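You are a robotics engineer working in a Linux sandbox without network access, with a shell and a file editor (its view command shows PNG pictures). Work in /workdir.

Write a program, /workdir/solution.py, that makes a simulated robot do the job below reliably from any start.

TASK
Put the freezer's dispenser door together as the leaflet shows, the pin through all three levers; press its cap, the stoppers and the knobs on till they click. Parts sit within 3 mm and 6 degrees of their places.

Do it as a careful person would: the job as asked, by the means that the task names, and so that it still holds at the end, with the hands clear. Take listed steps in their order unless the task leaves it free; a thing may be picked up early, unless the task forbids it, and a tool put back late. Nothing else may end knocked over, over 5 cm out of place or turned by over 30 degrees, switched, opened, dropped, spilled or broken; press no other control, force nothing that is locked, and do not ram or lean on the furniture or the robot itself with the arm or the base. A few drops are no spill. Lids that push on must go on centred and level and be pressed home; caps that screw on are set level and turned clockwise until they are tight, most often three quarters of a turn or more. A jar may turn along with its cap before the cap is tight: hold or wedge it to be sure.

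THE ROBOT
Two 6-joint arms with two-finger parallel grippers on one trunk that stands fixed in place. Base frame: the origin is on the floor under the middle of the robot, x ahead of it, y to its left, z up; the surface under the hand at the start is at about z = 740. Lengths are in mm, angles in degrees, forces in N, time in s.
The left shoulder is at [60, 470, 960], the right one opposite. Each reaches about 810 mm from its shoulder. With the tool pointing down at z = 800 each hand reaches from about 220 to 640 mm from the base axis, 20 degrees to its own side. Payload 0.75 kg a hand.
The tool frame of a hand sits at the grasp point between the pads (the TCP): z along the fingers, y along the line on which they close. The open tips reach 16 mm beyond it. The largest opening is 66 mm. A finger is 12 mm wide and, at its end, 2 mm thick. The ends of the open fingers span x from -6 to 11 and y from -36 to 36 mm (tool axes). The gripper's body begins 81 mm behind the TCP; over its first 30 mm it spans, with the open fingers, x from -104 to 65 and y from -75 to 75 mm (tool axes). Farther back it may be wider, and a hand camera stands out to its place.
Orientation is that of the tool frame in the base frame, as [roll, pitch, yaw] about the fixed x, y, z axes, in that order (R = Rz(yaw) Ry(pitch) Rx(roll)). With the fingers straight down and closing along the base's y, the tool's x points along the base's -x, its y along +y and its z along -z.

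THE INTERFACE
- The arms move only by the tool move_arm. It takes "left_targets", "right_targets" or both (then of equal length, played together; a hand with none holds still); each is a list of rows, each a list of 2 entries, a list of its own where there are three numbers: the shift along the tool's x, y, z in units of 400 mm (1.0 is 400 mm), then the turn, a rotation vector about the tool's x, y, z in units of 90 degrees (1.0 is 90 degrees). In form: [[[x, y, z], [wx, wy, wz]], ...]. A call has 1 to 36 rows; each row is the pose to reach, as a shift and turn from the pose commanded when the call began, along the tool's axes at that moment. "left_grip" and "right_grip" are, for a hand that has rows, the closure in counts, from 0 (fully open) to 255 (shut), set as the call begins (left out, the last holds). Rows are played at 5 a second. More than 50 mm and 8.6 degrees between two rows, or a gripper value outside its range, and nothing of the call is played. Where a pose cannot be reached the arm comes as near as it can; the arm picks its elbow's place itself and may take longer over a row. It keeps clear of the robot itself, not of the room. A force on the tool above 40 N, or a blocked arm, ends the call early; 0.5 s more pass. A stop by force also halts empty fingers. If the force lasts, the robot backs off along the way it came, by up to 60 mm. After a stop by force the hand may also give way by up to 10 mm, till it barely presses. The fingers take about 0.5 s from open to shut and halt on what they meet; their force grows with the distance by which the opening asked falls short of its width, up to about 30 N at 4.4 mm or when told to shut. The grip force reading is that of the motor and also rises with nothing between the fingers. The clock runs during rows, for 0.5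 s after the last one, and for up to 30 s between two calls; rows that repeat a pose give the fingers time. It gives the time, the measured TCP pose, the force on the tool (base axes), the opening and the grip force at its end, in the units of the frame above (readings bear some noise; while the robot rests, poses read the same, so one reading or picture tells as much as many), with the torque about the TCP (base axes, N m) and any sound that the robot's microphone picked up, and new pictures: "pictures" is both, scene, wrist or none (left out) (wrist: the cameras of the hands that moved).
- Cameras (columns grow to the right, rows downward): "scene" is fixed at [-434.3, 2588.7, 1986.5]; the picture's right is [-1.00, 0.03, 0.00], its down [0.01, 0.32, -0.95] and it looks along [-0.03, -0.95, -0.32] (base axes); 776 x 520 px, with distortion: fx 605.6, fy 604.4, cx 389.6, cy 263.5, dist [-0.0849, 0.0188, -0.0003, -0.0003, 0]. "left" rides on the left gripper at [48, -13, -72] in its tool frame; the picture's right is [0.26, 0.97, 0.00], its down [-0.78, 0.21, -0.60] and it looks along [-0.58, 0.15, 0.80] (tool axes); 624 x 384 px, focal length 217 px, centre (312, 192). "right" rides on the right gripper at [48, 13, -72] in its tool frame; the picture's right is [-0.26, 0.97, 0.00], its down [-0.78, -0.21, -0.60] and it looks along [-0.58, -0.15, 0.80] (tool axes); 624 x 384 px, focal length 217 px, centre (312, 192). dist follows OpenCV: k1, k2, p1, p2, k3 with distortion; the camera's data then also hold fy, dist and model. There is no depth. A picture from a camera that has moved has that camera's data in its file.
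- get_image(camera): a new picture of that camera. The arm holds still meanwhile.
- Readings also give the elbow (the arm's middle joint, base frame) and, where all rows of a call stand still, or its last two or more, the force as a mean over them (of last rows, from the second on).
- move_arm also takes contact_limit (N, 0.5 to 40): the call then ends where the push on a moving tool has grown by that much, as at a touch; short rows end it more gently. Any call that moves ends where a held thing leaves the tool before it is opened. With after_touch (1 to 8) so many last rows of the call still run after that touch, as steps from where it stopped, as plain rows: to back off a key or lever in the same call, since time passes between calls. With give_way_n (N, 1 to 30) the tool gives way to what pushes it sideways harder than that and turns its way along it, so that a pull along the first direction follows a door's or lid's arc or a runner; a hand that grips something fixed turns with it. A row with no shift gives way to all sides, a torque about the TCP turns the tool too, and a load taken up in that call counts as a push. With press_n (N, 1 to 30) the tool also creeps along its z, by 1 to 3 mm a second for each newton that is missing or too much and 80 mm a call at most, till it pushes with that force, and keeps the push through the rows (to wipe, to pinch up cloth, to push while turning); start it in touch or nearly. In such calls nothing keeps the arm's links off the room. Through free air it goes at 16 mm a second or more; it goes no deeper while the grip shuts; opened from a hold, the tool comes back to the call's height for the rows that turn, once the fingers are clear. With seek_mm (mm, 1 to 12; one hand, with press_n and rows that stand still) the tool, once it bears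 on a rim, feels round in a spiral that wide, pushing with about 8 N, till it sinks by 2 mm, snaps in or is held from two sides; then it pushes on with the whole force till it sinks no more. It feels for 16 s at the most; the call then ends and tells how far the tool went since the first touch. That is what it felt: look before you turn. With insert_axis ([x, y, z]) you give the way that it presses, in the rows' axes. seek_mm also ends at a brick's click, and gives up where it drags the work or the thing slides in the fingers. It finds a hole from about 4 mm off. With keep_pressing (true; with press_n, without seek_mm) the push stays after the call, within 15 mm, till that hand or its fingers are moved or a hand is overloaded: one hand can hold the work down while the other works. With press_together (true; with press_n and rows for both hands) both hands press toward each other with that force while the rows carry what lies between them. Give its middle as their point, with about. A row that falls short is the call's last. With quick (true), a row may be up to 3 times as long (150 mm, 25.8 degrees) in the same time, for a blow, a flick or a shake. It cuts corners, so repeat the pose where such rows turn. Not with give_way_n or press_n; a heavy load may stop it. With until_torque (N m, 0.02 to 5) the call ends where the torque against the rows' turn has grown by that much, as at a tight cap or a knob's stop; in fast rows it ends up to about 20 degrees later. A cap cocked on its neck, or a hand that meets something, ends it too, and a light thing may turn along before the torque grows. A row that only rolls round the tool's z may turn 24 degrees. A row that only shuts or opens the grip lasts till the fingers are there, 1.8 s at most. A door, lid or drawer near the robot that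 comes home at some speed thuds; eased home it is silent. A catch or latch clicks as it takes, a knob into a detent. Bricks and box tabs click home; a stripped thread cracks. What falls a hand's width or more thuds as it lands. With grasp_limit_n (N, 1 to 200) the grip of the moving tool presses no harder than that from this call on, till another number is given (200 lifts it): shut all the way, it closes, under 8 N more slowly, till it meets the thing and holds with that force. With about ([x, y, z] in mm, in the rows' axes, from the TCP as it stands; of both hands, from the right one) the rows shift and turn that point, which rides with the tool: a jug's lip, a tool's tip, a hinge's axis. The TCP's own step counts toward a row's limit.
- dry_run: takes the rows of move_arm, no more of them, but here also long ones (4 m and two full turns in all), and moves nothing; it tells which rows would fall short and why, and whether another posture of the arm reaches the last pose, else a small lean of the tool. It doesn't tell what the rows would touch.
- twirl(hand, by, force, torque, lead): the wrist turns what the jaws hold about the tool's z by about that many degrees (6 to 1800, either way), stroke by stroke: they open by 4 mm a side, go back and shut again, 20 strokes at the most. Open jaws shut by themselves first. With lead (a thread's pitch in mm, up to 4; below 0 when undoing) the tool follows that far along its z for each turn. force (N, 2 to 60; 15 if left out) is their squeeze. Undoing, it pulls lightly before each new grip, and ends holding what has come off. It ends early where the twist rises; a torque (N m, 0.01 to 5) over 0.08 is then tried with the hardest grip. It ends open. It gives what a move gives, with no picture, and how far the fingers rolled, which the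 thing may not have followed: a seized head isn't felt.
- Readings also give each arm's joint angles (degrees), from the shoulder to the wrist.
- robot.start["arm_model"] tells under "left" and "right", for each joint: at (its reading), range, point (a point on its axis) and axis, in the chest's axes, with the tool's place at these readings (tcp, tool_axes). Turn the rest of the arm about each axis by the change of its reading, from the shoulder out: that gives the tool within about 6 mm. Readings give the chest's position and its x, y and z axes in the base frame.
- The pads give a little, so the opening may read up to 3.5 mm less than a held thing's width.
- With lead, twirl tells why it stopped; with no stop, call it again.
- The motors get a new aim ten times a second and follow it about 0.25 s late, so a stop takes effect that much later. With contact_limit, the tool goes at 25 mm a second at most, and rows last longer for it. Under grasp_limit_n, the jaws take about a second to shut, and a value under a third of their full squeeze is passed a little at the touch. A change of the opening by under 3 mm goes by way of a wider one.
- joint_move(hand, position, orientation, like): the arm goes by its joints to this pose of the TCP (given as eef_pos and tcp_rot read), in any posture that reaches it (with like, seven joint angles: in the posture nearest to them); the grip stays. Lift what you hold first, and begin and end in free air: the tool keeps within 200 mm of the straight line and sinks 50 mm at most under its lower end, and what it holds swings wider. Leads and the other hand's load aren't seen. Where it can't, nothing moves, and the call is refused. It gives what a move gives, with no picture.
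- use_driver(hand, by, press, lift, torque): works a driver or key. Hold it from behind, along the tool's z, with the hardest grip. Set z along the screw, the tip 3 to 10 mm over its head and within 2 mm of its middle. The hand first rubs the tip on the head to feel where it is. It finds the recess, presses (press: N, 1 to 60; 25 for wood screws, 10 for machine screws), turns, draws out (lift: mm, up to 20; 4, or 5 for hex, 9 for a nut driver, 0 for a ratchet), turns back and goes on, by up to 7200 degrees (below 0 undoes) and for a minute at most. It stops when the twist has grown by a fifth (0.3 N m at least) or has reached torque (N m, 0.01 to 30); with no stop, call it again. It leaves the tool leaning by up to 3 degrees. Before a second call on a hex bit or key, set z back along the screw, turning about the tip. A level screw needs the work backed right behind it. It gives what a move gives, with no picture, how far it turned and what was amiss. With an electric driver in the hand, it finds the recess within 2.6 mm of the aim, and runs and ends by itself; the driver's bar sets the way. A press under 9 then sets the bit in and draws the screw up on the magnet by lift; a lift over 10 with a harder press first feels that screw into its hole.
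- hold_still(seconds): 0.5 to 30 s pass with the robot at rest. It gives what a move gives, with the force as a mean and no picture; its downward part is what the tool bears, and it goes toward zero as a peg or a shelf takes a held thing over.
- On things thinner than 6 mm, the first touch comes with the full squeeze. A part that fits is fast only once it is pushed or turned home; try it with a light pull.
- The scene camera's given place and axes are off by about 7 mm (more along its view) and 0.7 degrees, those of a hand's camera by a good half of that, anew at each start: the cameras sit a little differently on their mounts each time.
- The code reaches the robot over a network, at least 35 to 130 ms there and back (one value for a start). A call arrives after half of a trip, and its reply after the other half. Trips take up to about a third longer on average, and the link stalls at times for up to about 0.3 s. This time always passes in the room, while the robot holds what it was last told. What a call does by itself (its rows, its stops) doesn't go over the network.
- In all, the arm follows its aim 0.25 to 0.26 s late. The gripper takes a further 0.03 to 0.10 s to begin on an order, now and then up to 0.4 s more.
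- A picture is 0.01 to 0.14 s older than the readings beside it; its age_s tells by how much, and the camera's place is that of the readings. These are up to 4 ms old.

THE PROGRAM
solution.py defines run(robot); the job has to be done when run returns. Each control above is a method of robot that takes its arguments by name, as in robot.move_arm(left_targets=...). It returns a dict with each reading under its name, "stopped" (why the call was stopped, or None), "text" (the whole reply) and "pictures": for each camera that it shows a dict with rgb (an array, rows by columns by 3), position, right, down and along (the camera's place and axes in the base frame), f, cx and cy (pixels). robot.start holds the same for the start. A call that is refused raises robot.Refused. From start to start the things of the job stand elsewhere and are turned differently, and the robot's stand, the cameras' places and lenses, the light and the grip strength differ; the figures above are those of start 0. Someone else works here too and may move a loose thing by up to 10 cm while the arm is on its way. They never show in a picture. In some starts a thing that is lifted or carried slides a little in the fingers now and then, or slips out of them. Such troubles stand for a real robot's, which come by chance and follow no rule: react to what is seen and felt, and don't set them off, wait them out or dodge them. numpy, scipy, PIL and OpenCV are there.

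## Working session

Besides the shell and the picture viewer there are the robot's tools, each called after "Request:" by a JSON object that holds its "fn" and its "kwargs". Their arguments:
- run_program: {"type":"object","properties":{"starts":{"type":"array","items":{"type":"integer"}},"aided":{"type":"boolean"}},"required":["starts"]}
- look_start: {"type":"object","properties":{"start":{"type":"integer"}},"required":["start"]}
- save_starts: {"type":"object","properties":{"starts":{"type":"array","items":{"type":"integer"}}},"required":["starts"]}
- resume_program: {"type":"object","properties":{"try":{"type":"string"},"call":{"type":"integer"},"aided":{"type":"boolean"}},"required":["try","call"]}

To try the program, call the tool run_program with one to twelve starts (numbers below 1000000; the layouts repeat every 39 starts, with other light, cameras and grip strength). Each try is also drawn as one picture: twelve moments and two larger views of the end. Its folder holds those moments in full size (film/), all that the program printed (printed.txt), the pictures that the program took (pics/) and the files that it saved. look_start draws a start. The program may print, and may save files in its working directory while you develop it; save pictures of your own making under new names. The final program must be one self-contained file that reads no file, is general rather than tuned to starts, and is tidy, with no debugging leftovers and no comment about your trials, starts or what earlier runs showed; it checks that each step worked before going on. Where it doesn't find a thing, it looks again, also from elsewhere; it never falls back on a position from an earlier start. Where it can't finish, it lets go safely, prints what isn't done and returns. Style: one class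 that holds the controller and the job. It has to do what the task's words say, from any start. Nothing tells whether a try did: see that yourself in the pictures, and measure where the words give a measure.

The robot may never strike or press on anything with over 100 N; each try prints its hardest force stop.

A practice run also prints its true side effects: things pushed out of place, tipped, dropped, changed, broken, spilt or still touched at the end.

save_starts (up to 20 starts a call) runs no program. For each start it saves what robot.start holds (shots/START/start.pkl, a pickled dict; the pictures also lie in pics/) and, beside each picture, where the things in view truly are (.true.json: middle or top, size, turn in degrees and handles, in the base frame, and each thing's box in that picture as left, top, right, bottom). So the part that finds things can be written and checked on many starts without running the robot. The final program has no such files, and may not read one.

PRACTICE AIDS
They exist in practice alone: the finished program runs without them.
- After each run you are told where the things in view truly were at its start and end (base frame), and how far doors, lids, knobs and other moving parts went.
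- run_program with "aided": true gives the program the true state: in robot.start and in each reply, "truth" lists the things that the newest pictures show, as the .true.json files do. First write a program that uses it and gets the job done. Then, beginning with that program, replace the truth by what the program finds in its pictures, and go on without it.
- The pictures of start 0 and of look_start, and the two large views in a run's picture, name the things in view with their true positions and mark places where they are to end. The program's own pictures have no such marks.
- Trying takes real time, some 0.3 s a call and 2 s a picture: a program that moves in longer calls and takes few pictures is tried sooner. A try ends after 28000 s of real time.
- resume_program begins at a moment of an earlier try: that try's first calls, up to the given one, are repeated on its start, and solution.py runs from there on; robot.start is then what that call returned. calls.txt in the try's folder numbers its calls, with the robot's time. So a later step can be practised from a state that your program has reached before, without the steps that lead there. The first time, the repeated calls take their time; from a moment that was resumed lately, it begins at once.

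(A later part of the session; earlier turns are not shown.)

```bash
cd /workdir; cat src/a_geo.py src/b_shape.py src/c_parts.py
```

```text
import itertools
from contextlib import contextmanager
from types import SimpleNamespace as Record

import cv2
import numpy as np
from scipy.spatial import ConvexHull
from scipy.spatial.transform import Rotation

# Lengths are in mm, angles in degrees, poses are 4 x 4 matrices.
HANDS = ("left", "right")
SIDE = {"left": 1, "right": -1}
TABLE = 740.0
EYE = X, Y, Z = np.eye(3)


# ---------------------------------------------------------------- poses

def norm(v):
    return np.linalg.norm(v, axis=-1)


def unit(v):
    return np.asarray(v, float) / (norm(v)[..., None] + 1e-12)


def ranked(values):
    """The indices of an array's values, from the smallest up."""
    return zip(*np.unravel_index(np.argsort(values, axis=None), values.shape))


def pose(place=(0, 0, 0), turn=(0, 0, 0)):
    """The pose with this place and this rotation vector."""
    T = np.eye(4)
    T[:3, :3] = cv2.Rodrigues(np.radians(np.asarray(turn, float)))[0]
    T[:3, 3] = place
    return T


def spin(turn):
    return pose(turn=turn)


def step(six):
    return pose(six[:3], six[3:])


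def offset(T):
    """The six numbers that step() turns into this pose."""
    return np.r_[T[:3, 3], Rotation.from_matrix(T[:3, :3]).as_rotvec(degrees=True)]


def inv(T):
    back = np.eye(4)
    back[:3, :3] = T[:3, :3].T
    back[:3, 3] = -T[:3, 3] @ T[:3, :3]
    return back


def apply(T, points):
    return np.asarray(points, float) @ T[:3, :3].T + T[:3, 3]


def between(a, b):
    """The angle between two directions."""
    return np.degrees(np.arccos(np.clip(unit(a) @ unit(b), -1, 1)))


def swing(a, b):
    """The smallest rotation that takes direction a to direction b."""
    return spin(unit(np.cross(a, b)) * between(a, b))


def bearing(v):
    return np.degrees(np.arctan2(v[1], v[0]))


def leaning(place, heading, tilt):
    """A tool that points down, leaning toward the heading, with its camera underneath."""
    return pose(place, Z * heading) @ spin(Y * (180 - tilt))


def spread_about(T, deviations):
    """The covariance of a step() of a thing that is so uncertain in the frame T, which is given in its own."""
    R = T[:3, :3]
    root = np.block([[R, np.radians(np.cross(T[:3, 3], R.T).T)], [np.zeros((3, 3)), R]]) * deviations
    return root @ root.T


def read_pose(reply, hand):
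    T = pose(reply[hand + "_eef_pos"])
    T[:3, :3] = Rotation.from_euler("xyz", reply[hand + "_tcp_rot"], degrees=True).as_matrix()
    return T


def camera_pose(picture):
    axes = np.transpose([picture["right"], picture["down"], picture["along"]])
    return pose(picture["position"], Rotation.from_matrix(axes).as_rotvec(degrees=True))


# ---------------------------------------------------------------- the arm

UPPER_ARM, FOREARM, HAND = (59.55, 0, 300.0), 300.0, 199.7
LOWEST_AIM = 69.85                                      # of the shoulder, which sags a little farther
JOINT_RANGE = np.array([(-170, 170), (-95, 71), (17, 165), (-165, 165), (6, 121), (-168, 168)], float)


def shoulder(hand):
    return np.array([60.0, 470.0 * SIDE[hand], 960.0])


def joint_frames(hand, q):
    """The frames of the six joints and, last, of the tool."""
    links = (shoulder(hand), (0, 0, 0), UPPER_ARM, Z * FOREARM, (0, 0, 0), (0, 0, 0))
    frames = [np.eye(4)]
    for link, axis, angle in zip(links, (Z, Y, Y, Z, Y, Z), q):
        frames.append(frames[-1] @ pose(link, axis * angle))
    return frames[1:] + [frames[-1] @ pose(Z * HAND)]


def forward(hand, q):
    return joint_frames(hand, q)[-1]


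def jacobian(hand, q):
    """Shift (mm) and turn (radians) of the tool for a radian of each joint, in base axes."""
    *joints, tool = joint_frames(hand, q)
    axes = np.array([T[:3, k] for T, k in zip(joints, (2, 1, 1, 2, 1, 2))])
    return np.vstack([np.cross(axes, [tool[:3, 3] - T[:3, 3] for T in joints]).T, axes.T])


def inverse(hand, T):
    """Joint angles for a tool pose, or for many; out of reach they are those of the stretched arm."""
    wrist = T[..., :3, 3] - T[..., :3, 2] * HAND - shoulder(hand)
    upper, crank, span = norm(UPPER_ARM), np.arctan2(UPPER_ARM[0], UPPER_ARM[2]), norm(wrist)
    bend, lift = np.arccos(np.clip([(span**2 - upper**2 - FOREARM**2) / (2 * upper * FOREARM),
                                    (span**2 + upper**2 - FOREARM**2) / (2 * upper * span)], -1, 1))
    waist, slope = np.arctan2(wrist[..., 1], wrist[..., 0]), np.arccos(wrist[..., 2] / span) - lift
    forearm = Rotation.from_euler("ZY", np.stack([waist, slope + bend], -1).reshape(-1, 2))
    M = forearm.inv().as_matrix().reshape(*span.shape, 3, 3) @ T[..., :3, :3]
    return np.degrees(np.stack([waist, slope - crank, bend + crank, np.arctan2(M[..., 1, 2], M[..., 0, 2]),
                                np.arccos(M[..., 2, 2].clip(-1, 1)), np.arctan2(M[..., 2, 1], -M[..., 2, 0])], -1))


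def joint_margin(q):
    return np.minimum(q - JOINT_RANGE[:, 0], JOINT_RANGE[:, 1] - q).min(-1)


def raised(q, angle):
    """The posture with the shoulder lifted by the angle and the hand pitched back by as much."""
    lifted = q + np.array([0, -1, 0, 0, np.cos(np.radians(q[3])), 0]) * angle
    return lifted.clip(np.minimum(JOINT_RANGE[:, 0], q), np.maximum(JOINT_RANGE[:, 1], q))


def joint_line(hand, a, b, pace):
    """Postures from a (left out) to b, with the tool's steps about pace mm long at the most."""
    turn = np.abs(b - a)
    length = norm(forward(hand, b)[:3, 3] - forward(hand, a)[:3, 3]) + 1.5 * turn[3:].sum()
    count = int(np.ceil(max(length / pace, turn.max() * 5 / pace)))
    return [a + (b - a) * (k + 1) / count for k in range(count)]


def lag_terms(q, ways):
    """A joint rests off its aim by a weighted sum of these: sag, and friction against its way; both grow with the reach."""
    upper, fore = np.radians([q[1], q[1] + q[2]])
    reach = (3 * (UPPER_ARM[0] * np.cos(upper) + UPPER_ARM[2] * np.sin(upper)) + 2 * FOREARM * np.sin(fore)) / 1000
    return np.column_stack([np.ones(6), np.full(6, reach), -ways, -ways * reach])


# ---------------------------------------------------------------- shapes

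MANTLE, RIM = -2, 2


def new_shape():
    """A shape is a set of edge samples, for finding it in pictures, and of solids (boxes and rods)."""
    return Record(edges=np.zeros((0, 14)), boxes=[], rods=[])


def add_edge(shape, points, tangent, normal, arc=0.7, fillet=0, crease=False, dark=False, weight=1):
    """An edge shows where the sight line grazes it within arc (a cosine) of its normal; a crease shows from in
    front too. A dark edge is darker inside than outside. An arc of MANTLE marks points on a turned body's axis,
    one of RIM a hole's rim."""
    columns = [np.broadcast_to(v, (len(points), 3)) for v in (points, tangent, normal)]
    columns += [np.broadcast_to(v, len(points)) for v in (arc, fillet, crease, dark, weight)]
    shape.edges = np.vstack([shape.edges, np.column_stack(columns)])


def spaced(a, b, gap):
    count = max(2, int(norm(np.subtract(b, a)) / gap))
    return a + np.outer((np.arange(count) + 0.5) / count, np.subtract(b, a))


def add_line(shape, a, b, normal, gap=3, **kind):
    add_edge(shape, spaced(a, b, gap), unit(np.subtract(b, a)), unit(normal), **kind)


def add_ring(shape, centre, axis, radius, slope, span=(0, 360), **kind):
    """A round edge; slope is its normal as (outward, along the axis)."""
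    count = int(np.clip(3 * radius, 12, 36) * (span[1] - span[0]) / 360)
    angles = np.radians(span[0] + (span[1] - span[0]) * (np.arange(count) + 0.5) / count)
    out = np.outer(np.cos(angles), EYE[axis - 2]) + np.outer(np.sin(angles), EYE[axis - 1])
    add_edge(shape, centre + out * radius, np.cross(EYE[axis], out), unit(out * slope[0] + EYE[axis] * slope[1]), **kind)


def add_lathe(shape, profile, centre=(0, 0, 0), axis=2, gap=1.5):
    """A turned body; the profile lists (radius, height) from the bottom's rim to the top's."""
    corners = np.array([(0, profile[0][1]), *profile, (0, profile[-1][1])], float)
    ways = unit(np.diff(corners, axis=0))
    normals, along = ways[:, ::-1] * (1, -1), EYE[axis]
    for k in range(1, len(corners) - 1):
        (r0, h0), (r1, h1) = corners[k], corners[k + 1]
        if h1 - h0 > 2.5:
            r, h = spaced(corners[k], corners[k + 1], gap).T
            for sign in (1, -1):
                add_edge(shape, centre + np.outer(h, along), sign * along, along * (r0 - r1) / (h1 - h0), MANTLE, r)
        if h1 > h0:
            shape.rods.append((np.array(centre, float), axis, min(r0, r1), h0 - 0.36, h1 + 0.36))
        if normals[k - 1] @ ways[k] < -0.02:
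            slope = unit(normals[k - 1] + normals[k])
            arc = slope @ normals[k]
            add_ring(shape, centre + along * h0, axis, r0, slope, arc=arc, crease=arc < 0.8, weight=min(1, r0 / 7))


def add_box(shape, a, b, without=(), fillet=0, gap=3, **kind):
    """A box between two corners; without names the faces, as (axis, sign), whose edges are left out."""
    low, high = np.minimum(a, b).astype(float), np.maximum(a, b).astype(float)
    shape.boxes.append((low, high, fillet))
    for k, u, v in itertools.product(range(3), (-1, 1), (-1, 1)):
        i, j = (k + 1) % 3, (k + 2) % 3
        if (i, u) not in without and (j, v) not in without:
            normal = EYE[i] * u + EYE[j] * v
            start = np.where(normal > 0, high - fillet, low + fillet)
            add_line(shape, start, np.where(EYE[k] > 0, high - fillet, start), normal, gap, fillet=fillet, **kind)


def outline(shape, eye):
    """Where the edges are as seen from the eye, their outward normals, which of them show and which are dark."""
    points, tangent, normal = shape.edges[:, :3], shape.edges[:, 3:6], shape.edges[:, 6:9]
    arc, radius, crease, dark = shape.edges[:, 9:13].T
    sight = eye - points
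    across = sight - tangent * (sight * tangent).sum(1)[:, None]
    distance, across = norm(across) + 1e-9, unit(across)
    mantle, plain = arc == MANTLE, np.abs(arc) <= 1
    out = np.cross(tangent, across)
    out[plain] *= np.sign((out * normal).sum(1))[plain, None]
    back = np.clip((radius - mantle * (normal * sight).sum(1)) / distance, -1, 1)[:, None]
    out = out * np.sqrt(1 - back**2) + across * back
    grazed = mantle | ((out * normal).sum(1) > arc)
    faced = (crease > 0) & ~grazed & ((across * normal).sum(1) > 0)
    out[faced & plain] = normal[faced & plain]
    return points + out * radius[:, None], out, grazed | faced, dark * (grazed | ~plain)


def hides(shape, eye, points, shrink):
    """Which of the points lie behind the shape's solids."""
    rays = points - eye
    rays[np.abs(rays) < 1e-6] = 1e-6
    hidden = np.zeros(len(points), bool)
    for low, high, fillet in shape.boxes:
        inset = shrink + 0.35 * fillet
        a, b = (low + inset - eye) / rays, (high - inset - eye) / rays
        hidden |= np.minimum(a, b).max(1).clip(0) < np.maximum(a, b).min(1).clip(max=1)
    for centre, axis, radius, h0, h1 in shape.rods:
        origin, flat = eye - centre, 1 - EYE[axis]
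        square, dot = rays**2 @ flat, rays @ (origin * flat)
        root = np.sqrt(np.maximum(dot**2 - square * (origin**2 @ flat - (radius - shrink)**2), 0))
        a, b = (h0 + shrink - origin[axis]) / rays[:, axis], (h1 - shrink - origin[axis]) / rays[:, axis]
        hidden |= (np.maximum((-dot - root) / square, np.minimum(a, b)).clip(0)
                   < np.minimum((-dot + root) / square, np.maximum(a, b)).clip(max=1))
    return hidden


def clearance(shape, points):
    """The distance of each point from the shape's solids; below 0 inside."""
    gaps = [np.abs(points - (low + high) / 2) - (high - low) / 2 for low, high, _ in shape.boxes]
    for centre, axis, radius, h0, h1 in shape.rods:
        local = points - centre
        gaps.append(np.column_stack([norm(local * (1 - EYE[axis])) - radius,
                                     np.abs(local[:, axis] - (h0 + h1) / 2) - (h1 - h0) / 2]))
    return np.min([norm(gap.clip(0)) + gap.max(1).clip(max=0) for gap in gaps], axis=0)


# ---------------------------------------------------------------- the things

DOOR_TOP = 846.0
BORES = (55, 0, -55)
HINGE = np.array([-34.0, 0, 12])
EARS = ((-78.3, -66.5), (-43.5, -11.5), (11.5, 43.5), (66.5, 78.3))
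PAD = np.array([3.4, 0, 8])
WIDE = 66.0
NUMBERS = itertools.count()


def door_shape():
    """The door in its jig; the origin is the middle bore's mouth and the ears are toward -x."""
    door = new_shape()
    add_box(door, (-46, -100, -68), (26, 100, -1.2), [(0, 1), (2, 1)], 1.5, dark=True)
    add_box(door, (25, -121.6, -98.2), (35.1, 121.6, 0), fillet=3, dark=True)
    add_box(door, (-64.3, -149.6, -106), (59.3, 149.6, -100.7), gap=4, weight=0.5)
    door.rods += [(np.array([0, y, -50.0]), 0, 42, 35, 44) for y in (-55, 55)]
    for x, y, radius in [(0, y, 13.35) for y in BORES] + [(7.9, y, 5.35) for y in (84, -84)]:
        add_ring(door, (x, y, -1), 2, radius, (-1, 1), arc=RIM, crease=True, dark=True, weight=2)
        add_ring(door, (x, y, 0), 2, radius + 1, (-0.38, 0.92), arc=0.92, dark=-1, weight=2)
    for low, high in EARS:
        door.rods.append((HINGE, 1, 11, low, high))
        door.boxes.append((HINGE + (-11.5, low, -18), HINGE + (11.5, high, 0), 1))
        for y, side in ((low, -1), (high, 1)):
            add_edge(door, spaced(HINGE + Y * (low + 1), HINGE + Y * (high - 1), 2.3), Y * side, 0, MANTLE, 11.5)
            add_ring(door, HINGE + Y * (y - side), 1, 10.5, (1, side), (-90, 90), fillet=1, crease=True)
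            add_ring(door, HINGE + Y * y, 1, 5.7, (-1, side), crease=True, weight=0.5)
            for x in (-1, 1):
                top = HINGE + (10.5 * x, y - side, 0)
                add_line(door, top - Z * 11, top, (x, side, 0), 2.5, fillet=1, crease=True)
    for side in (-1, 1):
        add_line(door, (-44, 98.5 * side, -1.5), (25, 98.5 * side, -1.5), (0, side, 1), fillet=1.5, dark=True)
        add_box(door, (-54.8, 101 * side, -100.7), (21.6, 109.8 * side, -47.5), [(2, -1)], crease=True)
        add_box(door, (-54.8, 78 * side, -100.7), (-47.1, 101 * side, -47.5), [(2, -1), (1, side)], crease=True)
    return door


def turned_shape(*profile, gap=1.5):
    shape = new_shape()
    add_lathe(shape, profile, gap=gap)
    return shape


def lever_shape():
    """The origin lies under the hub's axis and the fork points along x."""
    lever = new_shape()
    add_lathe(lever, [(6, 24), (6, 75), (4, 75), (4, 89), (3, 90)], centre=(8, 0, 0))
    add_box(lever, (0, -11, 0), (18, 11, 24), [(0, -1)], 0.5, 2.4, crease=True)
    add_box(lever, (18, -11, 0), (29, 11, 8), [(0, -1), (0, 1)], 0.3, 2, crease=True)
    add_line(lever, (29, -5.6, 8), (29, 5.6, 8), (1, 0, 1), 2, crease=True)
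    lever.rods.append((Z * 12, 1, 12, -11, 11))
    for side in (-1, 1):
        add_edge(lever, spaced((0, -11, 12), (0, 11, 12), 2), Y * side, 0, MANTLE, 12)
        add_ring(lever, (0, 10.5 * side, 12), 1, 11.5, (1, side), (180, 360), fillet=0.5, crease=True)
        add_ring(lever, (0, 11 * side, 12), 1, 6, (-1, side), crease=True)
        add_box(lever, (29, 5.6 * side, 0), (40, 11 * side, 8), [(0, -1), (0, 1)], 0.3, 1.5, crease=True)
        for z, up in ((8, 1), (0, -1)):
            add_line(lever, (40, 5.6 * side, z), (44, 7.5 * side, z), (0.4, -side, up), 1.4, crease=True)
            add_line(lever, (40, 11 * side, z), (44, 9 * side, z), (0.4, side, up), 1.4, crease=True)
    return lever


def block_shape(*corners):
    shape = new_shape()
    for low, high in zip(corners[::2], corners[1::2]):
        add_box(shape, low, high)
    return shape


def finger_shape(opening):
    """The edges of both fingers' blades, in the tool's frame."""
    shape = new_shape()
    for side in (-1, 1):
        far, near, heel, far_root, near_root, heel_root = (np.array([
            (-1.5, 0, 16), (8.3, 0, 16), (8.3, 1.7, 16), (-20.8, 5.3, -38), (17.5, 2.4, -28.2), (15.5, 17.3, -19.4)])
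            + Y * opening / 2) * (1, side, 1)
        inner, back, front, outer = -Y * side, unit((-1, 0, 0.3)), unit((1, 0, 0.21)), unit((0, side, 0.44))
        for a, b, one, other in ((far, far_root, inner, back), (near, near_root, inner, front), (far, near, inner, Z),
                                 (heel, heel_root, front, outer), (near, heel, front, Z)):
            add_line(shape, a, b, one + other, 1.4, arc=unit(one + other) @ one, dark=True)
    return shape


def finger_hulls(mount, opening):
    """Corner points whose convex hulls enclose the fingers, in the camera's frame."""
    blade = [(-1.8, 0, 16), (-1.8, 2, 16), (8.4, 0, 16), (8.4, 2, 16),
             (-22, 5.5, -43), (-22, 28.5, -43), (20.6, 3, -43), (20.6, 28.5, -43)]
    root = [(x, y, z) for y in (3, 29) for x, z in ((-22, -43), (-30, -56), (-30, -68), (18, -64), (26, -61),
                                                    (29.3, -53), (26, -45), (18, -42))]
    return [apply(inv(mount), (hull + Y * opening / 2) * (1, side, 1)) for side in (-1, 1) for hull in (blade, root)]


def hand_cloud(mount, opening, gap):
    """Points all over the gripper, its camera and the wrist, about gap apart."""
    points = [cloud(GRIPPER, gap), apply(mount, cloud(block_shape((-9, -10.5, -16), (9, 10.5, 1)), 0.7 * gap))]
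    tip = np.array([(-3, 0, 16), (-3, 2, 16), (8.4, 2, 16), (8.4, 0, 16)])
    knuckle = np.array([(-33, 7, -53), (-33, 29, -53), (23, 29, -53), (23, 3, -53)])
    finger = [tip + share * (knuckle - tip) for share in np.linspace(0, 1, 130 // gap)]
    finger += [[(28, y, -47), (18, y, -68), (-26, y, -68)] for y in np.linspace(3, 29, 40 // gap)]
    return np.vstack(points + [(np.vstack(finger) + Y * opening / 2) * (1, side, 1) for side in (-1, 1)])


def cloud(shape, gap=10):
    """Points all over the shape's solids."""
    points = []
    for low, high, _ in shape.boxes:
        grid = np.array(list(itertools.product(*(np.linspace(a, b, int((b - a) / gap) + 2) for a, b in zip(low, high)))))
        points += list(grid[((grid == low) | (grid == high)).any(1)])
    for centre, axis, radius, h0, h1 in shape.rods:
        points += [centre + EYE[axis] * h + radius * (EYE[axis - 2] * np.cos(a) + EYE[axis - 1] * np.sin(a))
                   for h in np.linspace(h0, h1, int((h1 - h0) / gap) + 2) for a in np.arange(8) * np.pi / 4]
    return np.array(points)


def new_thing(shape, T, kind=None, colour=None):
    """Something on the table; seat is its place on the door once it is there."""
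    points = cloud(shape, 50)
    return Record(number=next(NUMBERS), shape=shape, pose=T, kind=kind, colour=colour, seat=None,
                  middle=(points.min(0) + points.max(0)) / 2, half=np.ptp(points, axis=0) / 2)


def room(points, allowance, things, floor=TABLE):
    """The least distance, with each point's allowance, of the points from the floor and the things; 25 at most."""
    allowance = np.broadcast_to(allowance, len(points))
    least = min(25, (points[:, 2] + allowance).min() - floor)
    low, high = points.min(0), points.max(0)
    for thing in things:
        middle = apply(thing.pose, thing.middle)
        if norm(middle - middle.clip(low, high)) - norm(thing.half) + allowance.min() < least:
            local = apply(inv(thing.pose), points)
            near = (np.abs(local - thing.middle) - thing.half).max(1) + allowance < least
            if near.any():
                least = min(least, (clearance(thing.shape, local[near]) + allowance[near]).min())
    return least


def layer(shape, inner, outer):
    """Some points spread between two distances from the shape's surface; below 0 is inside."""
    corners = cloud(shape, 50)
    points = np.random.default_rng(0).uniform(corners.min(0) - outer, corners.max(0) + outer, (6000, 3))
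    distances = clearance(shape, points)
    return points[(distances > inner) & (distances < outer)][:70]


def resting(shape, *turns):
    """The poses, over the origin, in which a shape rests on a level top when it is turned in one of these ways."""
    points = cloud(shape)
    middle = (points.min(0) + points.max(0)) / 2
    return [pose(-apply(T, middle) * (1, 1, 0) - Z * (apply(T, points)[:, 2].min() + 0.36)) @ T for T in map(spin, turns)]


def all_round(rests, turns, gap):
    """The resting poses with every heading that makes a difference."""
    return np.array([spin(Z * yaw) @ T for T in rests for yaw in range(0, 1 if turns > 1 and abs(T[2, 2]) > 0.9 else 360, gap)])


def gripping(tilt, depth):
    """The tool's pose for gripping an upright line at the origin, so far from the fingertips."""
    return spin(Y * (180 - tilt)) @ pose((-PAD[0], 0, depth - 16))


def new_kind(shape, rests, width, grips, travel, force, foot=None, way=-Z, axis=0, best_tilt=10, short=0, hands=HANDS,
             clicks=False):
    """A kind of part; rests lists the turns in which it stands or lies. It is gripped where it is width thick, on an
    upright line at x = axis; a grip is a height and a depth. If it can stand on its head, it is then gripped as high as
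    the foot. One of these hands pushes it by travel along way, after it first meets its place, with this force at the
    most, and lets go of it so much short of its seat. The nose goes first, the crown last."""
    headings, points = np.array([spin(Z * angle) for angle in range(0, 360, 8)]), cloud(shape)
    choices = [(*grip, tilt, ((tilt - best_tilt) / 22)**2 + 4 * k) for k, grip in enumerate(grips) for tilt in TILTS]
    choices += [(foot, 8, tilt, 6 + ((tilt - 135) / 8)**2) for tilt in range(120, 171, 10) if foot]
    choices = [(pose((axis, 0, height)) @ heading @ gripping(tilt, depth), cost)
               for height, depth, tilt, cost in choices for heading in (headings if axis else headings[:1])]
    grasps, costs = zip(*(choice for choice in choices if clearance(PALM, apply(inv(choice[0]), points)).min() > 0))
    nose, crown = (points[np.isclose(points @ way, end(points @ way))].mean(0) for end in (np.max, np.min))
    return Record(shape=shape, cloud=points, width=width, travel=travel, force=force, way=way, short=short, hands=hands,
                  clicks=clicks, costs=np.array([costs] * 2), grasps=np.array(grasps), waist=(axis, 0, grips[0][0]),
                  rests=resting(shape, *rests, *[180 * Y] * bool(foot)), turns=headings[:1] if axis else headings,
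                  nose=nose, crown=pose(crown) @ swing(Z, -way))


def poking(part, way):
    """Where the pin's tip starts to push a part along the way, how far it is from the part there and how far it can
    push before it slides off; a part that stands is pushed at its foot."""
    middle = apply(part.pose, part.kind.waist)
    if abs(part.pose[2, 2]) > 0.9:
        middle[2] = TABLE + 2.5
    line = middle - np.outer(np.arange(99), way)
    reach = np.flatnonzero(clearance(part.shape, apply(inv(part.pose), line)) < 2).max()
    return line[reach] - way * 6, 6, min(20, 1.5 * reach)


def tightness(gap):
    return (max(0, 12 - gap) / 3)**2 if gap > 1 else np.inf


TILTS = (*range(0, 81, 10), 95, 110, -55, -75, -95)
SLANTS = np.array([spin(X * lean) @ spin(Y * -slant) for slant in (25, 40) for lean in range(-30, 31, 15)])
DOOR = door_shape()
GRIPPER = block_shape((-24, -75, -108), (21, 75, -79), (21, -20, -112), (32, 20, -78),
                      (-106, -23, -140), (-25, 23, -94), (-33, -36, -225), (33, 36, -108))
PALM = block_shape((-33, -75, -225), (62, 75, -45))
WHOLE_HAND = block_shape(*PALM.boxes[0][:2], (-106, -23, -140), (-33, 23, -94), (-20, -30, -45), (20, 30, 10))
CORNERS = np.array([(3, 0, 12), (60, 0, -68), (0, -75, -79), (0, 75, -79), (-106, 0, -94), (0, 0, -225)])
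TRUNK = new_thing(block_shape((-100, -600, 700), (178, 600, 872)), np.eye(4))
PRESSES = np.array([spin(Z * turn) @ spin(Y * (180 - tilt)) @ pose((-8 if tilt else -PAD[0], 0, -16))
                    for turn in range(0, 360, 15) for tilt in range(0, 61, 12)])
LEAFLET = block_shape((0, -210, 0), (30, 210, 297))
LEAFLET_FOOT = block_shape((0, -210, 0), (195, 210, 2))
HOLDER = block_shape((-17.5, -42.6, 0), (17.5, 42.6, 25), (-11, -65, 0), (11, 65, 4))
CRADLE = block_shape((-16, -59.5, 0), (16, 59.5, 3), (-12, -84, 0), (12, 84, 2.5),
                     (-10, -54, 0), (10, -46, 26), (-10, 46, 0), (10, 54, 26))
VALVE = new_kind(turned_shape((11.5, 0), (13, 1.5), (13, 61), (5, 61), (5, 74), (12, 74), (12, 87.3), (11.3, 88), gap=2.5),
                 [0 * Y, 90 * Y], 24, [(82, 8)], 62, 12, foot=8)
STOPPER = new_kind(turned_shape((3.7, 0), (5, 1.3), (5, 30), (9, 30), (9, 46.8), (7.8, 48)),
                   [0 * Y, 82 * Y], 18, [(42, 8), (44.5, 4)], 30, 28, foot=35, clicks=True)
LEVER = new_kind(lever_shape(), [0 * Y, 90 * X, -90 * X, -101 * Y, 111 * Y], 12, [(42, 8), (64, 8), (84, 6)], 56, 6,
                 way=X, axis=8, short=1.8)
PIN = new_kind(turned_shape((1.5, 0), (4, 6), (4, 172), (10, 172), (10, 195), (9, 196), gap=3),
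               [88 * Y], 8, [(125, 10), (125, 4)], 104, 20, best_tilt=70, short=68, hands=("right",))
CAP = new_kind(turned_shape((9.3, 0), (10, 0.7), (10, 23.2), (9.2, 24)),
               [0 * Y, 90 * Y], 20, [(15, 8), (20, 4)], 15, 24, foot=9, hands=("left",), clicks=True)
KNOB = new_kind(turned_shape((10.5, 0), (11.3, 1), (11.3, 15), (12.5, 30), (11.5, 38.6), (6.6, 42)),
                [0 * Y, 87.6 * Y], 25, [(30, 8), (33, 4)], 15, 28, foot=12, clicks=True)
CRADLED = pose((-109, 0, 22), 90 * Y)                   # the pin on its cradle


def leaflet_steps():
    """The leaflet's steps, each with its part's place on the door and, if it sits on another part, that one's step."""
    def new_step(name, kind, colour, seat, base=None):
        return Record(name=name, kind=kind, colour=colour, seat=seat, base=base, part=None, clicked=False, done=False)

    places = list(zip(("left", "middle", "right"), BORES))
    valves = [new_step(where + " valve", VALVE, "white" if y else "blue", pose((0, y, -62))) for where, y in places]
    stoppers = [new_step(side + " stopper", STOPPER, "red", pose((8, 84 * SIDE[side], -30))) for side in HANDS]
    levers = [new_step(where + " lever", LEVER, "steel", pose((HINGE[0], y, 0))) for where, y in places]
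    pin = new_step("pin", PIN, "steel", pose(HINGE + Y * 93.5, X * 90))
    cap = new_step("cap", CAP, "green", pose(HINGE + Y * 78.5, X * -90), pin)
    knobs = [new_step(colour + " knob", KNOB, colour, lever.seat @ pose((8, 0, 75)), lever)
             for colour, lever in zip(("cream", "pink", "brown"), levers)]
    return valves + stoppers + levers + [pin, cap] + knobs
```

```bash
cd /workdir; cat src/d_see.py
```

```text
# ---------------------------------------------------------------- pictures

def new_view(picture, camera, fingers=()):
    """A picture made ready for edge fitting, with the camera's pose and the hulls of the fingers, in its frame."""
    image = cv2.GaussianBlur(picture["rgb"].astype(np.float32), (0, 0), 0.7)
    view = Record(image=image, camera=camera, f=picture["f"], centre=np.array([picture["cx"], picture["cy"]]) - 0.5,
                  fingers=[ConvexHull(hull).equations for hull in fingers], field=None)
    mask = np.zeros(image.shape[:2], np.uint8)
    for hull in fingers:
        corners = project(view, np.maximum(hull, (-np.inf, -np.inf, 2)))
        cv2.fillConvexPoly(mask, cv2.convexHull(corners.round().astype(np.int32)), 1)
    view.mask = cv2.dilate(mask, np.ones((7, 7), np.uint8)) > 0
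    return view


def project(view, points):
    """The pixels of points given in the camera's frame."""
    return points[..., :2] / np.maximum(points[..., 2:], 1e-3) * view.f + view.centre


def uncovered(view, points):
    """Which of the points, given in the camera's frame, are in the picture and not behind the fingers."""
    column, row = project(view, points).clip(-1, 9999).round().astype(int).T
    height, width = view.mask.shape
    inside = (column > 2) & (column < width - 3) & (row > 2) & (row < height - 3) & (points[:, 2] > 15)
    masked = view.mask[row * inside, column * inside]
    close = np.flatnonzero(masked & (points[:, 2] < 100))
    masked[close] = False
    for planes in view.fingers:
        slopes = points[close] @ planes[:, :3].T + 1e-9
        crossings = -planes[:, 3] / slopes
        masked[close] |= np.where(slopes < 0, crossings, 0).max(1) < np.where(slopes > 0, crossings, 1).min(1).clip(max=1)
    return inside & ~masked


def sample(view, pixels):
    return cv2.remap(view.image, pixels.astype(np.float32), None, cv2.INTER_CUBIC, borderMode=cv2.BORDER_REPLICATE)


def behind(things, eye, points):
    """Which of the points are hidden from the eye by one of the things."""
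    hidden, rays = np.zeros(len(points), bool), unit(points - eye)
    for thing in things:
        near = np.flatnonzero(norm(np.cross(rays, apply(thing.pose, thing.middle) - eye)) < norm(thing.half))
        if len(near):
            back = inv(thing.pose)
            hidden[near] |= hides(thing.shape, apply(back, eye), apply(back, points[near]), -0.5)
    return hidden


def visible(view, shape, T, others=()):
    """The shape's edge samples that show in the view, with how their pixels move under a step() of the shape."""
    seen = inv(view.camera) @ T
    eye = inv(seen)[:3, 3]
    points, out, shows, dark = outline(shape, eye)
    local = apply(seen, points)
    index = np.flatnonzero(shows & uncovered(view, local))
    index = index[~hides(shape, eye, points[index], 0.35)]
    index = index[~behind(others, view.camera[:3, 3], apply(T, points[index]))]
    local, points = local[index], points[index]
    depth = local[:, 2, None, None]
    shift = view.f / depth * (seen[:2, :3] - local[:, :2, None] / depth * seen[2, :3])
    tangent = np.einsum("nij,nj->ni", shift, shape.edges[index, 3:6])
    normal = unit(tangent)[:, ::-1] * (1, -1)
    normal[np.einsum("ni,nij,nj->n", normal, shift, out[index]) < 0] *= -1
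    return Record(index=index, pixel=project(view, local), normal=normal, dark=dark[index],
                  weight=shape.edges[index, 13] * np.minimum(1, norm(tangent)),
                  motion=np.concatenate([shift, np.radians(np.cross(points[:, None], shift))], axis=2))


def edge_strength(across, along, image):
    """Near 1 for a clear edge of the direction asked for, near 0 for none."""
    contrast = np.maximum(norm(across) - 1.5 * norm(along) - 1, 0) / (0.5 * image.mean(-1) + 25)
    return contrast / (contrast + 0.12)


def match_edges(view, edges, sigma):
    """For each edge sample, how far along its normal the picture's edge lies and how sure that is."""
    reach = int(2.5 * sigma + 1)
    steps = np.arange(-reach - 0.5, reach + 0.6, 0.5)
    pixels = edges.pixel[:, None] + steps[:, None] * edges.normal[:, None]
    dx, dy = ((sample(view, pixels + way) - sample(view, pixels - way)) / 2 for way in np.eye(2))
    nx, ny = edges.normal.T[..., None, None]
    across = dx * nx + dy * ny
    strength = edge_strength(across, dy * nx - dx * ny, sample(view, pixels)) * (across.sum(2) * edges.dark[:, None] >= 0)
    size = norm(across)
    before, here, after = size[:, :-2], size[:, 1:-1], size[:, 2:]
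    miss = steps[1:-1] + (0.25 * (before - after) / np.minimum(before - 2 * here + after, -1e-6)).clip(-0.5, 0.5)
    weight = strength[:, 1:-1] * (here >= before) * (here > after) * np.exp(-miss**2 / (2 * sigma**2))
    total = weight.sum(1)
    return (weight * miss).sum(1) / (total + 1e-9), total / (total + 0.25)


def refine(views, shape, T, guess, prior, others=(), sigmas=(2.5, 2, 1.5, 1.2, 1, 0.8, 0.7, 0.7)):
    """Moves the pose T until the shape's edges lie on those of the views; prior is what is known about the guess."""
    for sigma in sigmas:
        information, pull, found, total = np.zeros((6, 6)), np.zeros(6), 0.0, 0.0
        for view in views:
            edges = visible(view, shape, T, others)
            if len(edges.index):
                miss, sure = match_edges(view, edges, sigma)
                rows = np.einsum("ni,nij->nj", edges.normal, edges.motion)
                weight = sure * edges.weight / 2
                information += rows.T @ (rows * weight[:, None])
                pull += rows.T @ (weight * miss)
                found, total = found + sure @ edges.weight, total + edges.weight.sum()
        T = T @ step(np.linalg.solve(information + prior, pull + prior @ offset(inv(T) @ guess)))
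    moved = offset(inv(guess) @ T)
    return Record(pose=T, information=information, score=found / (total + 5), seen=total, surprise=moved @ prior @ moved)


def edge_field(view):
    """Blurred edge strength for sixteen directions of the step from dark to light, for rough searches."""
    if view.field is None:
        view.field = np.zeros((16, *view.mask.shape), np.uint8)
        dy, dx = np.gradient(view.image, axis=(0, 1))
        for k, angle in enumerate(np.radians(np.arange(8) * 22.5)):
            cos, sin = float(np.cos(angle)), float(np.sin(angle))
            across = dx * cos + dy * sin
            strength, rising = 255 * edge_strength(across, dy * cos - dx * sin, view.image), across.sum(2) > 0
            for layer, sided in ((k, rising), (k + 8, ~rising)):
                view.field[layer] = cv2.GaussianBlur(cv2.dilate(strength * sided, np.ones((3, 3))), (0, 0), 1.5)
    return view.field


def locate(views, shape, guess, spread, others=(), tries=4):
    """The pose near the guess (spread: covariance, or six deviations) in which the shape best fits the views."""
    covariance = np.diag(np.square(spread, dtype=float)) if np.ndim(spread) == 1 else spread
    prior, root = np.linalg.inv(covariance), np.linalg.cholesky(covariance)
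    random, starts = np.random.default_rng(0), []

    def merit(about, steps):
        total, weights = np.zeros(len(steps)), 1e-9
        for view in views:
            edges = visible(view, shape, about, others)
            some = slice(None, None, len(edges.index) // 160 + 1)
            field = edge_field(view)
            column, row = (edges.pixel[some, :, None] + edges.motion[some] @ steps.T).round().astype(int).swapaxes(0, 1)
            at = row.clip(0, field.shape[1] - 1), column.clip(0, field.shape[2] - 1)
            way = np.round(bearing(edges.normal[some].T) / 22.5).astype(int)[:, None]
            values = np.maximum(field[(way % 16, *at)], field[((way + 8) % 16, *at)] * (edges.dark[some, None] == 0))
            total, weights = total + edges.weight[some] @ values / 255, weights + edges.weight[some].sum()
        return total / weights

    if tries:
        steps = 1.3 * random.standard_normal((4000, 6)) @ root.T
        for share in (0.4, 0.2, 0.1):
            best = steps[np.argsort(-merit(guess, steps))[:60]]
            steps = np.vstack([best, best.repeat(30, 0) + share * random.standard_normal((1800, 6)) @ root.T])
        steps = steps[np.argsort(-merit(guess, steps))]
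        while len(steps) and len(starts) < tries:
            starts.append(guess @ step(steps[0]))
            steps = steps[norm(np.linalg.solve(root, (steps - steps[0]).T).T) > 1]
    fits = [refine(views, shape, T, guess, prior, others) for T in [guess] + starts]
    return max(fits, key=lambda fit: fit.score - 0.003 * fit.surprise)


# ---------------------------------------------------------------- colours and the map of the table

TINTS = dict(table=(0, 0, 0), white=(0.2, -0.14, 0.3), steel=(0.15, -0.09, -0.3), black=(0.16, -0.1, -1.3),
             blue=(-0.3, 0.4, -0.45), green=(-0.38, -0.47, -0.35), red=(1.15, -0.22, -0.4), cream=(0.25, -0.31, 0.3),
             pink=(0.63, 0.03, 0), brown=(0.54, -0.28, -0.67))
AKIN = dict(white=dict(steel=0.5), steel=dict(white=0.8, black=0.8), black=dict(steel=0.5), red=dict(white=0.3))
CELL = 4
GRID = np.moveaxis(np.mgrid[100:1040:CELL, -880:880:CELL, TABLE + CELL:TABLE + 2 * CELL:CELL], 0, -1)[:, :, 0]


def tint(rgb):
    """Red over green, blue over green and brightness, as logarithms; TINTS gives them less those of the table."""
    return np.log(rgb + 8) @ np.array([(1, 0, 1 / 3), (-1, -1, 1 / 3), (0, 1, 1 / 3)], np.float32)


def pixels_of(view, points, others=()):
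    """Which of the points show in the view, and their rows and columns."""
    local = apply(inv(view.camera), points)
    index = np.flatnonzero(uncovered(view, local) & (norm(local) < 750))
    index = index[~behind(others, view.camera[:3, 3], points[index])]
    return index, tuple(project(view, local[index]).round().astype(int).T[::-1])


def label_views(views):
    """Names the colour of each pixel in one camera's views; the commonest one before the robot is the table's."""
    before = GRID[45:135:3, 120:-120:3].reshape(-1, 3)
    tints = np.vstack([tint(view.image[pixels_of(view, before)[1]]) for view in views])
    alike = norm(tints[::len(tints) // 200 + 1, None, :2] - tints[:, :2]) < 0.03
    table = np.median(tints[alike[alike.sum(1).argmax()]], 0)
    for view in views:
        tints = tint(view.image) - table
        view.labels = np.argmin([norm((tints - known) * (1, 1, 0.15)) for known in TINTS.values()], 0).astype(np.uint8)
        bare, light = (view.labels == 0).astype(np.float32), tints[..., 2]
        around = cv2.blur(light * bare, (41, 41)) / (cv2.blur(bare, (41, 41)) + 1e-6)
        view.labels[(bare > 0) & (light < around - 0.2)] = list(TINTS).index("steel")


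def votes(views, points, others=()):
    """For each point, the share of the views that show each colour there; near views count more."""
    flat = points.reshape(-1, 3)
    tally = np.zeros((len(flat), len(TINTS)), np.float32)
    for view in views:
        index, pixels = pixels_of(view, flat, others)
        tally[index, view.labels[pixels]] += np.minimum(1.5, 300 / norm(flat[index] - view.camera[:3, 3]))**2
    return (tally / (tally.sum(1, keepdims=True) + 0.1)).reshape(*points.shape[:-1], -1)


def liking(colour):
    """How much each colour of a pixel speaks for a thing of this colour being there."""
    return np.array([{"table": -1, colour: 1, **AKIN.get(colour, {})}.get(name, 0) for name in TINTS], np.float32)


def pattern(volume, cells, poses, points):
    """The mean of the volume's values over the points, for each of the poses shifted to each of the grid's cells."""
    volume = np.atleast_3d(volume)
    strides = np.array([volume.shape[1] * volume.shape[2], volume.shape[2], 1])
    shifts = [((apply(T, points) / CELL).round().astype(int) - (0, 0, 1)).clip((-999, -999, 0), (999, 999, strides[1] - 1))
              for T in poses]
    return np.array([volume.take((cells @ strides[:2])[:, None] + shift @ strides, mode="clip").mean(1) for shift in shifts])


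def patch(*corners):
    """Points all over level rectangles, each given by two corners."""
    return np.array([(x, y, 0) for low, high in zip(corners[::2], corners[1::2])
                     for x in range(low[0], high[0] + 1, 8) for y in range(low[1], high[1] + 1, 12)])


def on_table(cell, T):
    """The pose T, which is given from the table's top, shifted to a cell of the grid."""
    return pose((*GRID[tuple(cell)][:2], TABLE)) @ T


def grown(mask, radius):
    return cv2.dilate(np.uint8(mask), cv2.getStructuringElement(cv2.MORPH_ELLIPSE, (2 * radius // CELL + 1,) * 2)) > 0


def shrunk(mask, radius):
    return ~grown(~mask, radius)


def blobs(mask):
    """The cells of each connected part of the mask, the largest first."""
    count, labels = cv2.connectedComponents(mask.astype(np.uint8))
    return sorted((np.argwhere(labels == k) for k in range(1, count)), key=len, reverse=True)


def block_over(cells, height):
    """The smallest block that stands over these cells of the grid."""
    middle, size, angle = cv2.minAreaRect(GRID[tuple(cells.T)][:, :2].astype(np.float32))
    half = np.array(size) / 2 + CELL / 2
    return new_thing(block_shape((*-half, 0), (*half, height)), pose((*middle, TABLE), Z * angle))


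def covered(things, margin):
    """Which cells of the grid lie within the margin of the things."""
    points, mask = GRID.reshape(-1, 3), np.zeros(GRID.shape[:2], bool)
    for thing in things:
        local = apply(inv(thing.pose), points)
        near = np.flatnonzero((np.abs(local - thing.middle) - thing.half).max(1) < margin)
        mask.flat[near] |= clearance(thing.shape, local[near]) < margin
    return mask
```

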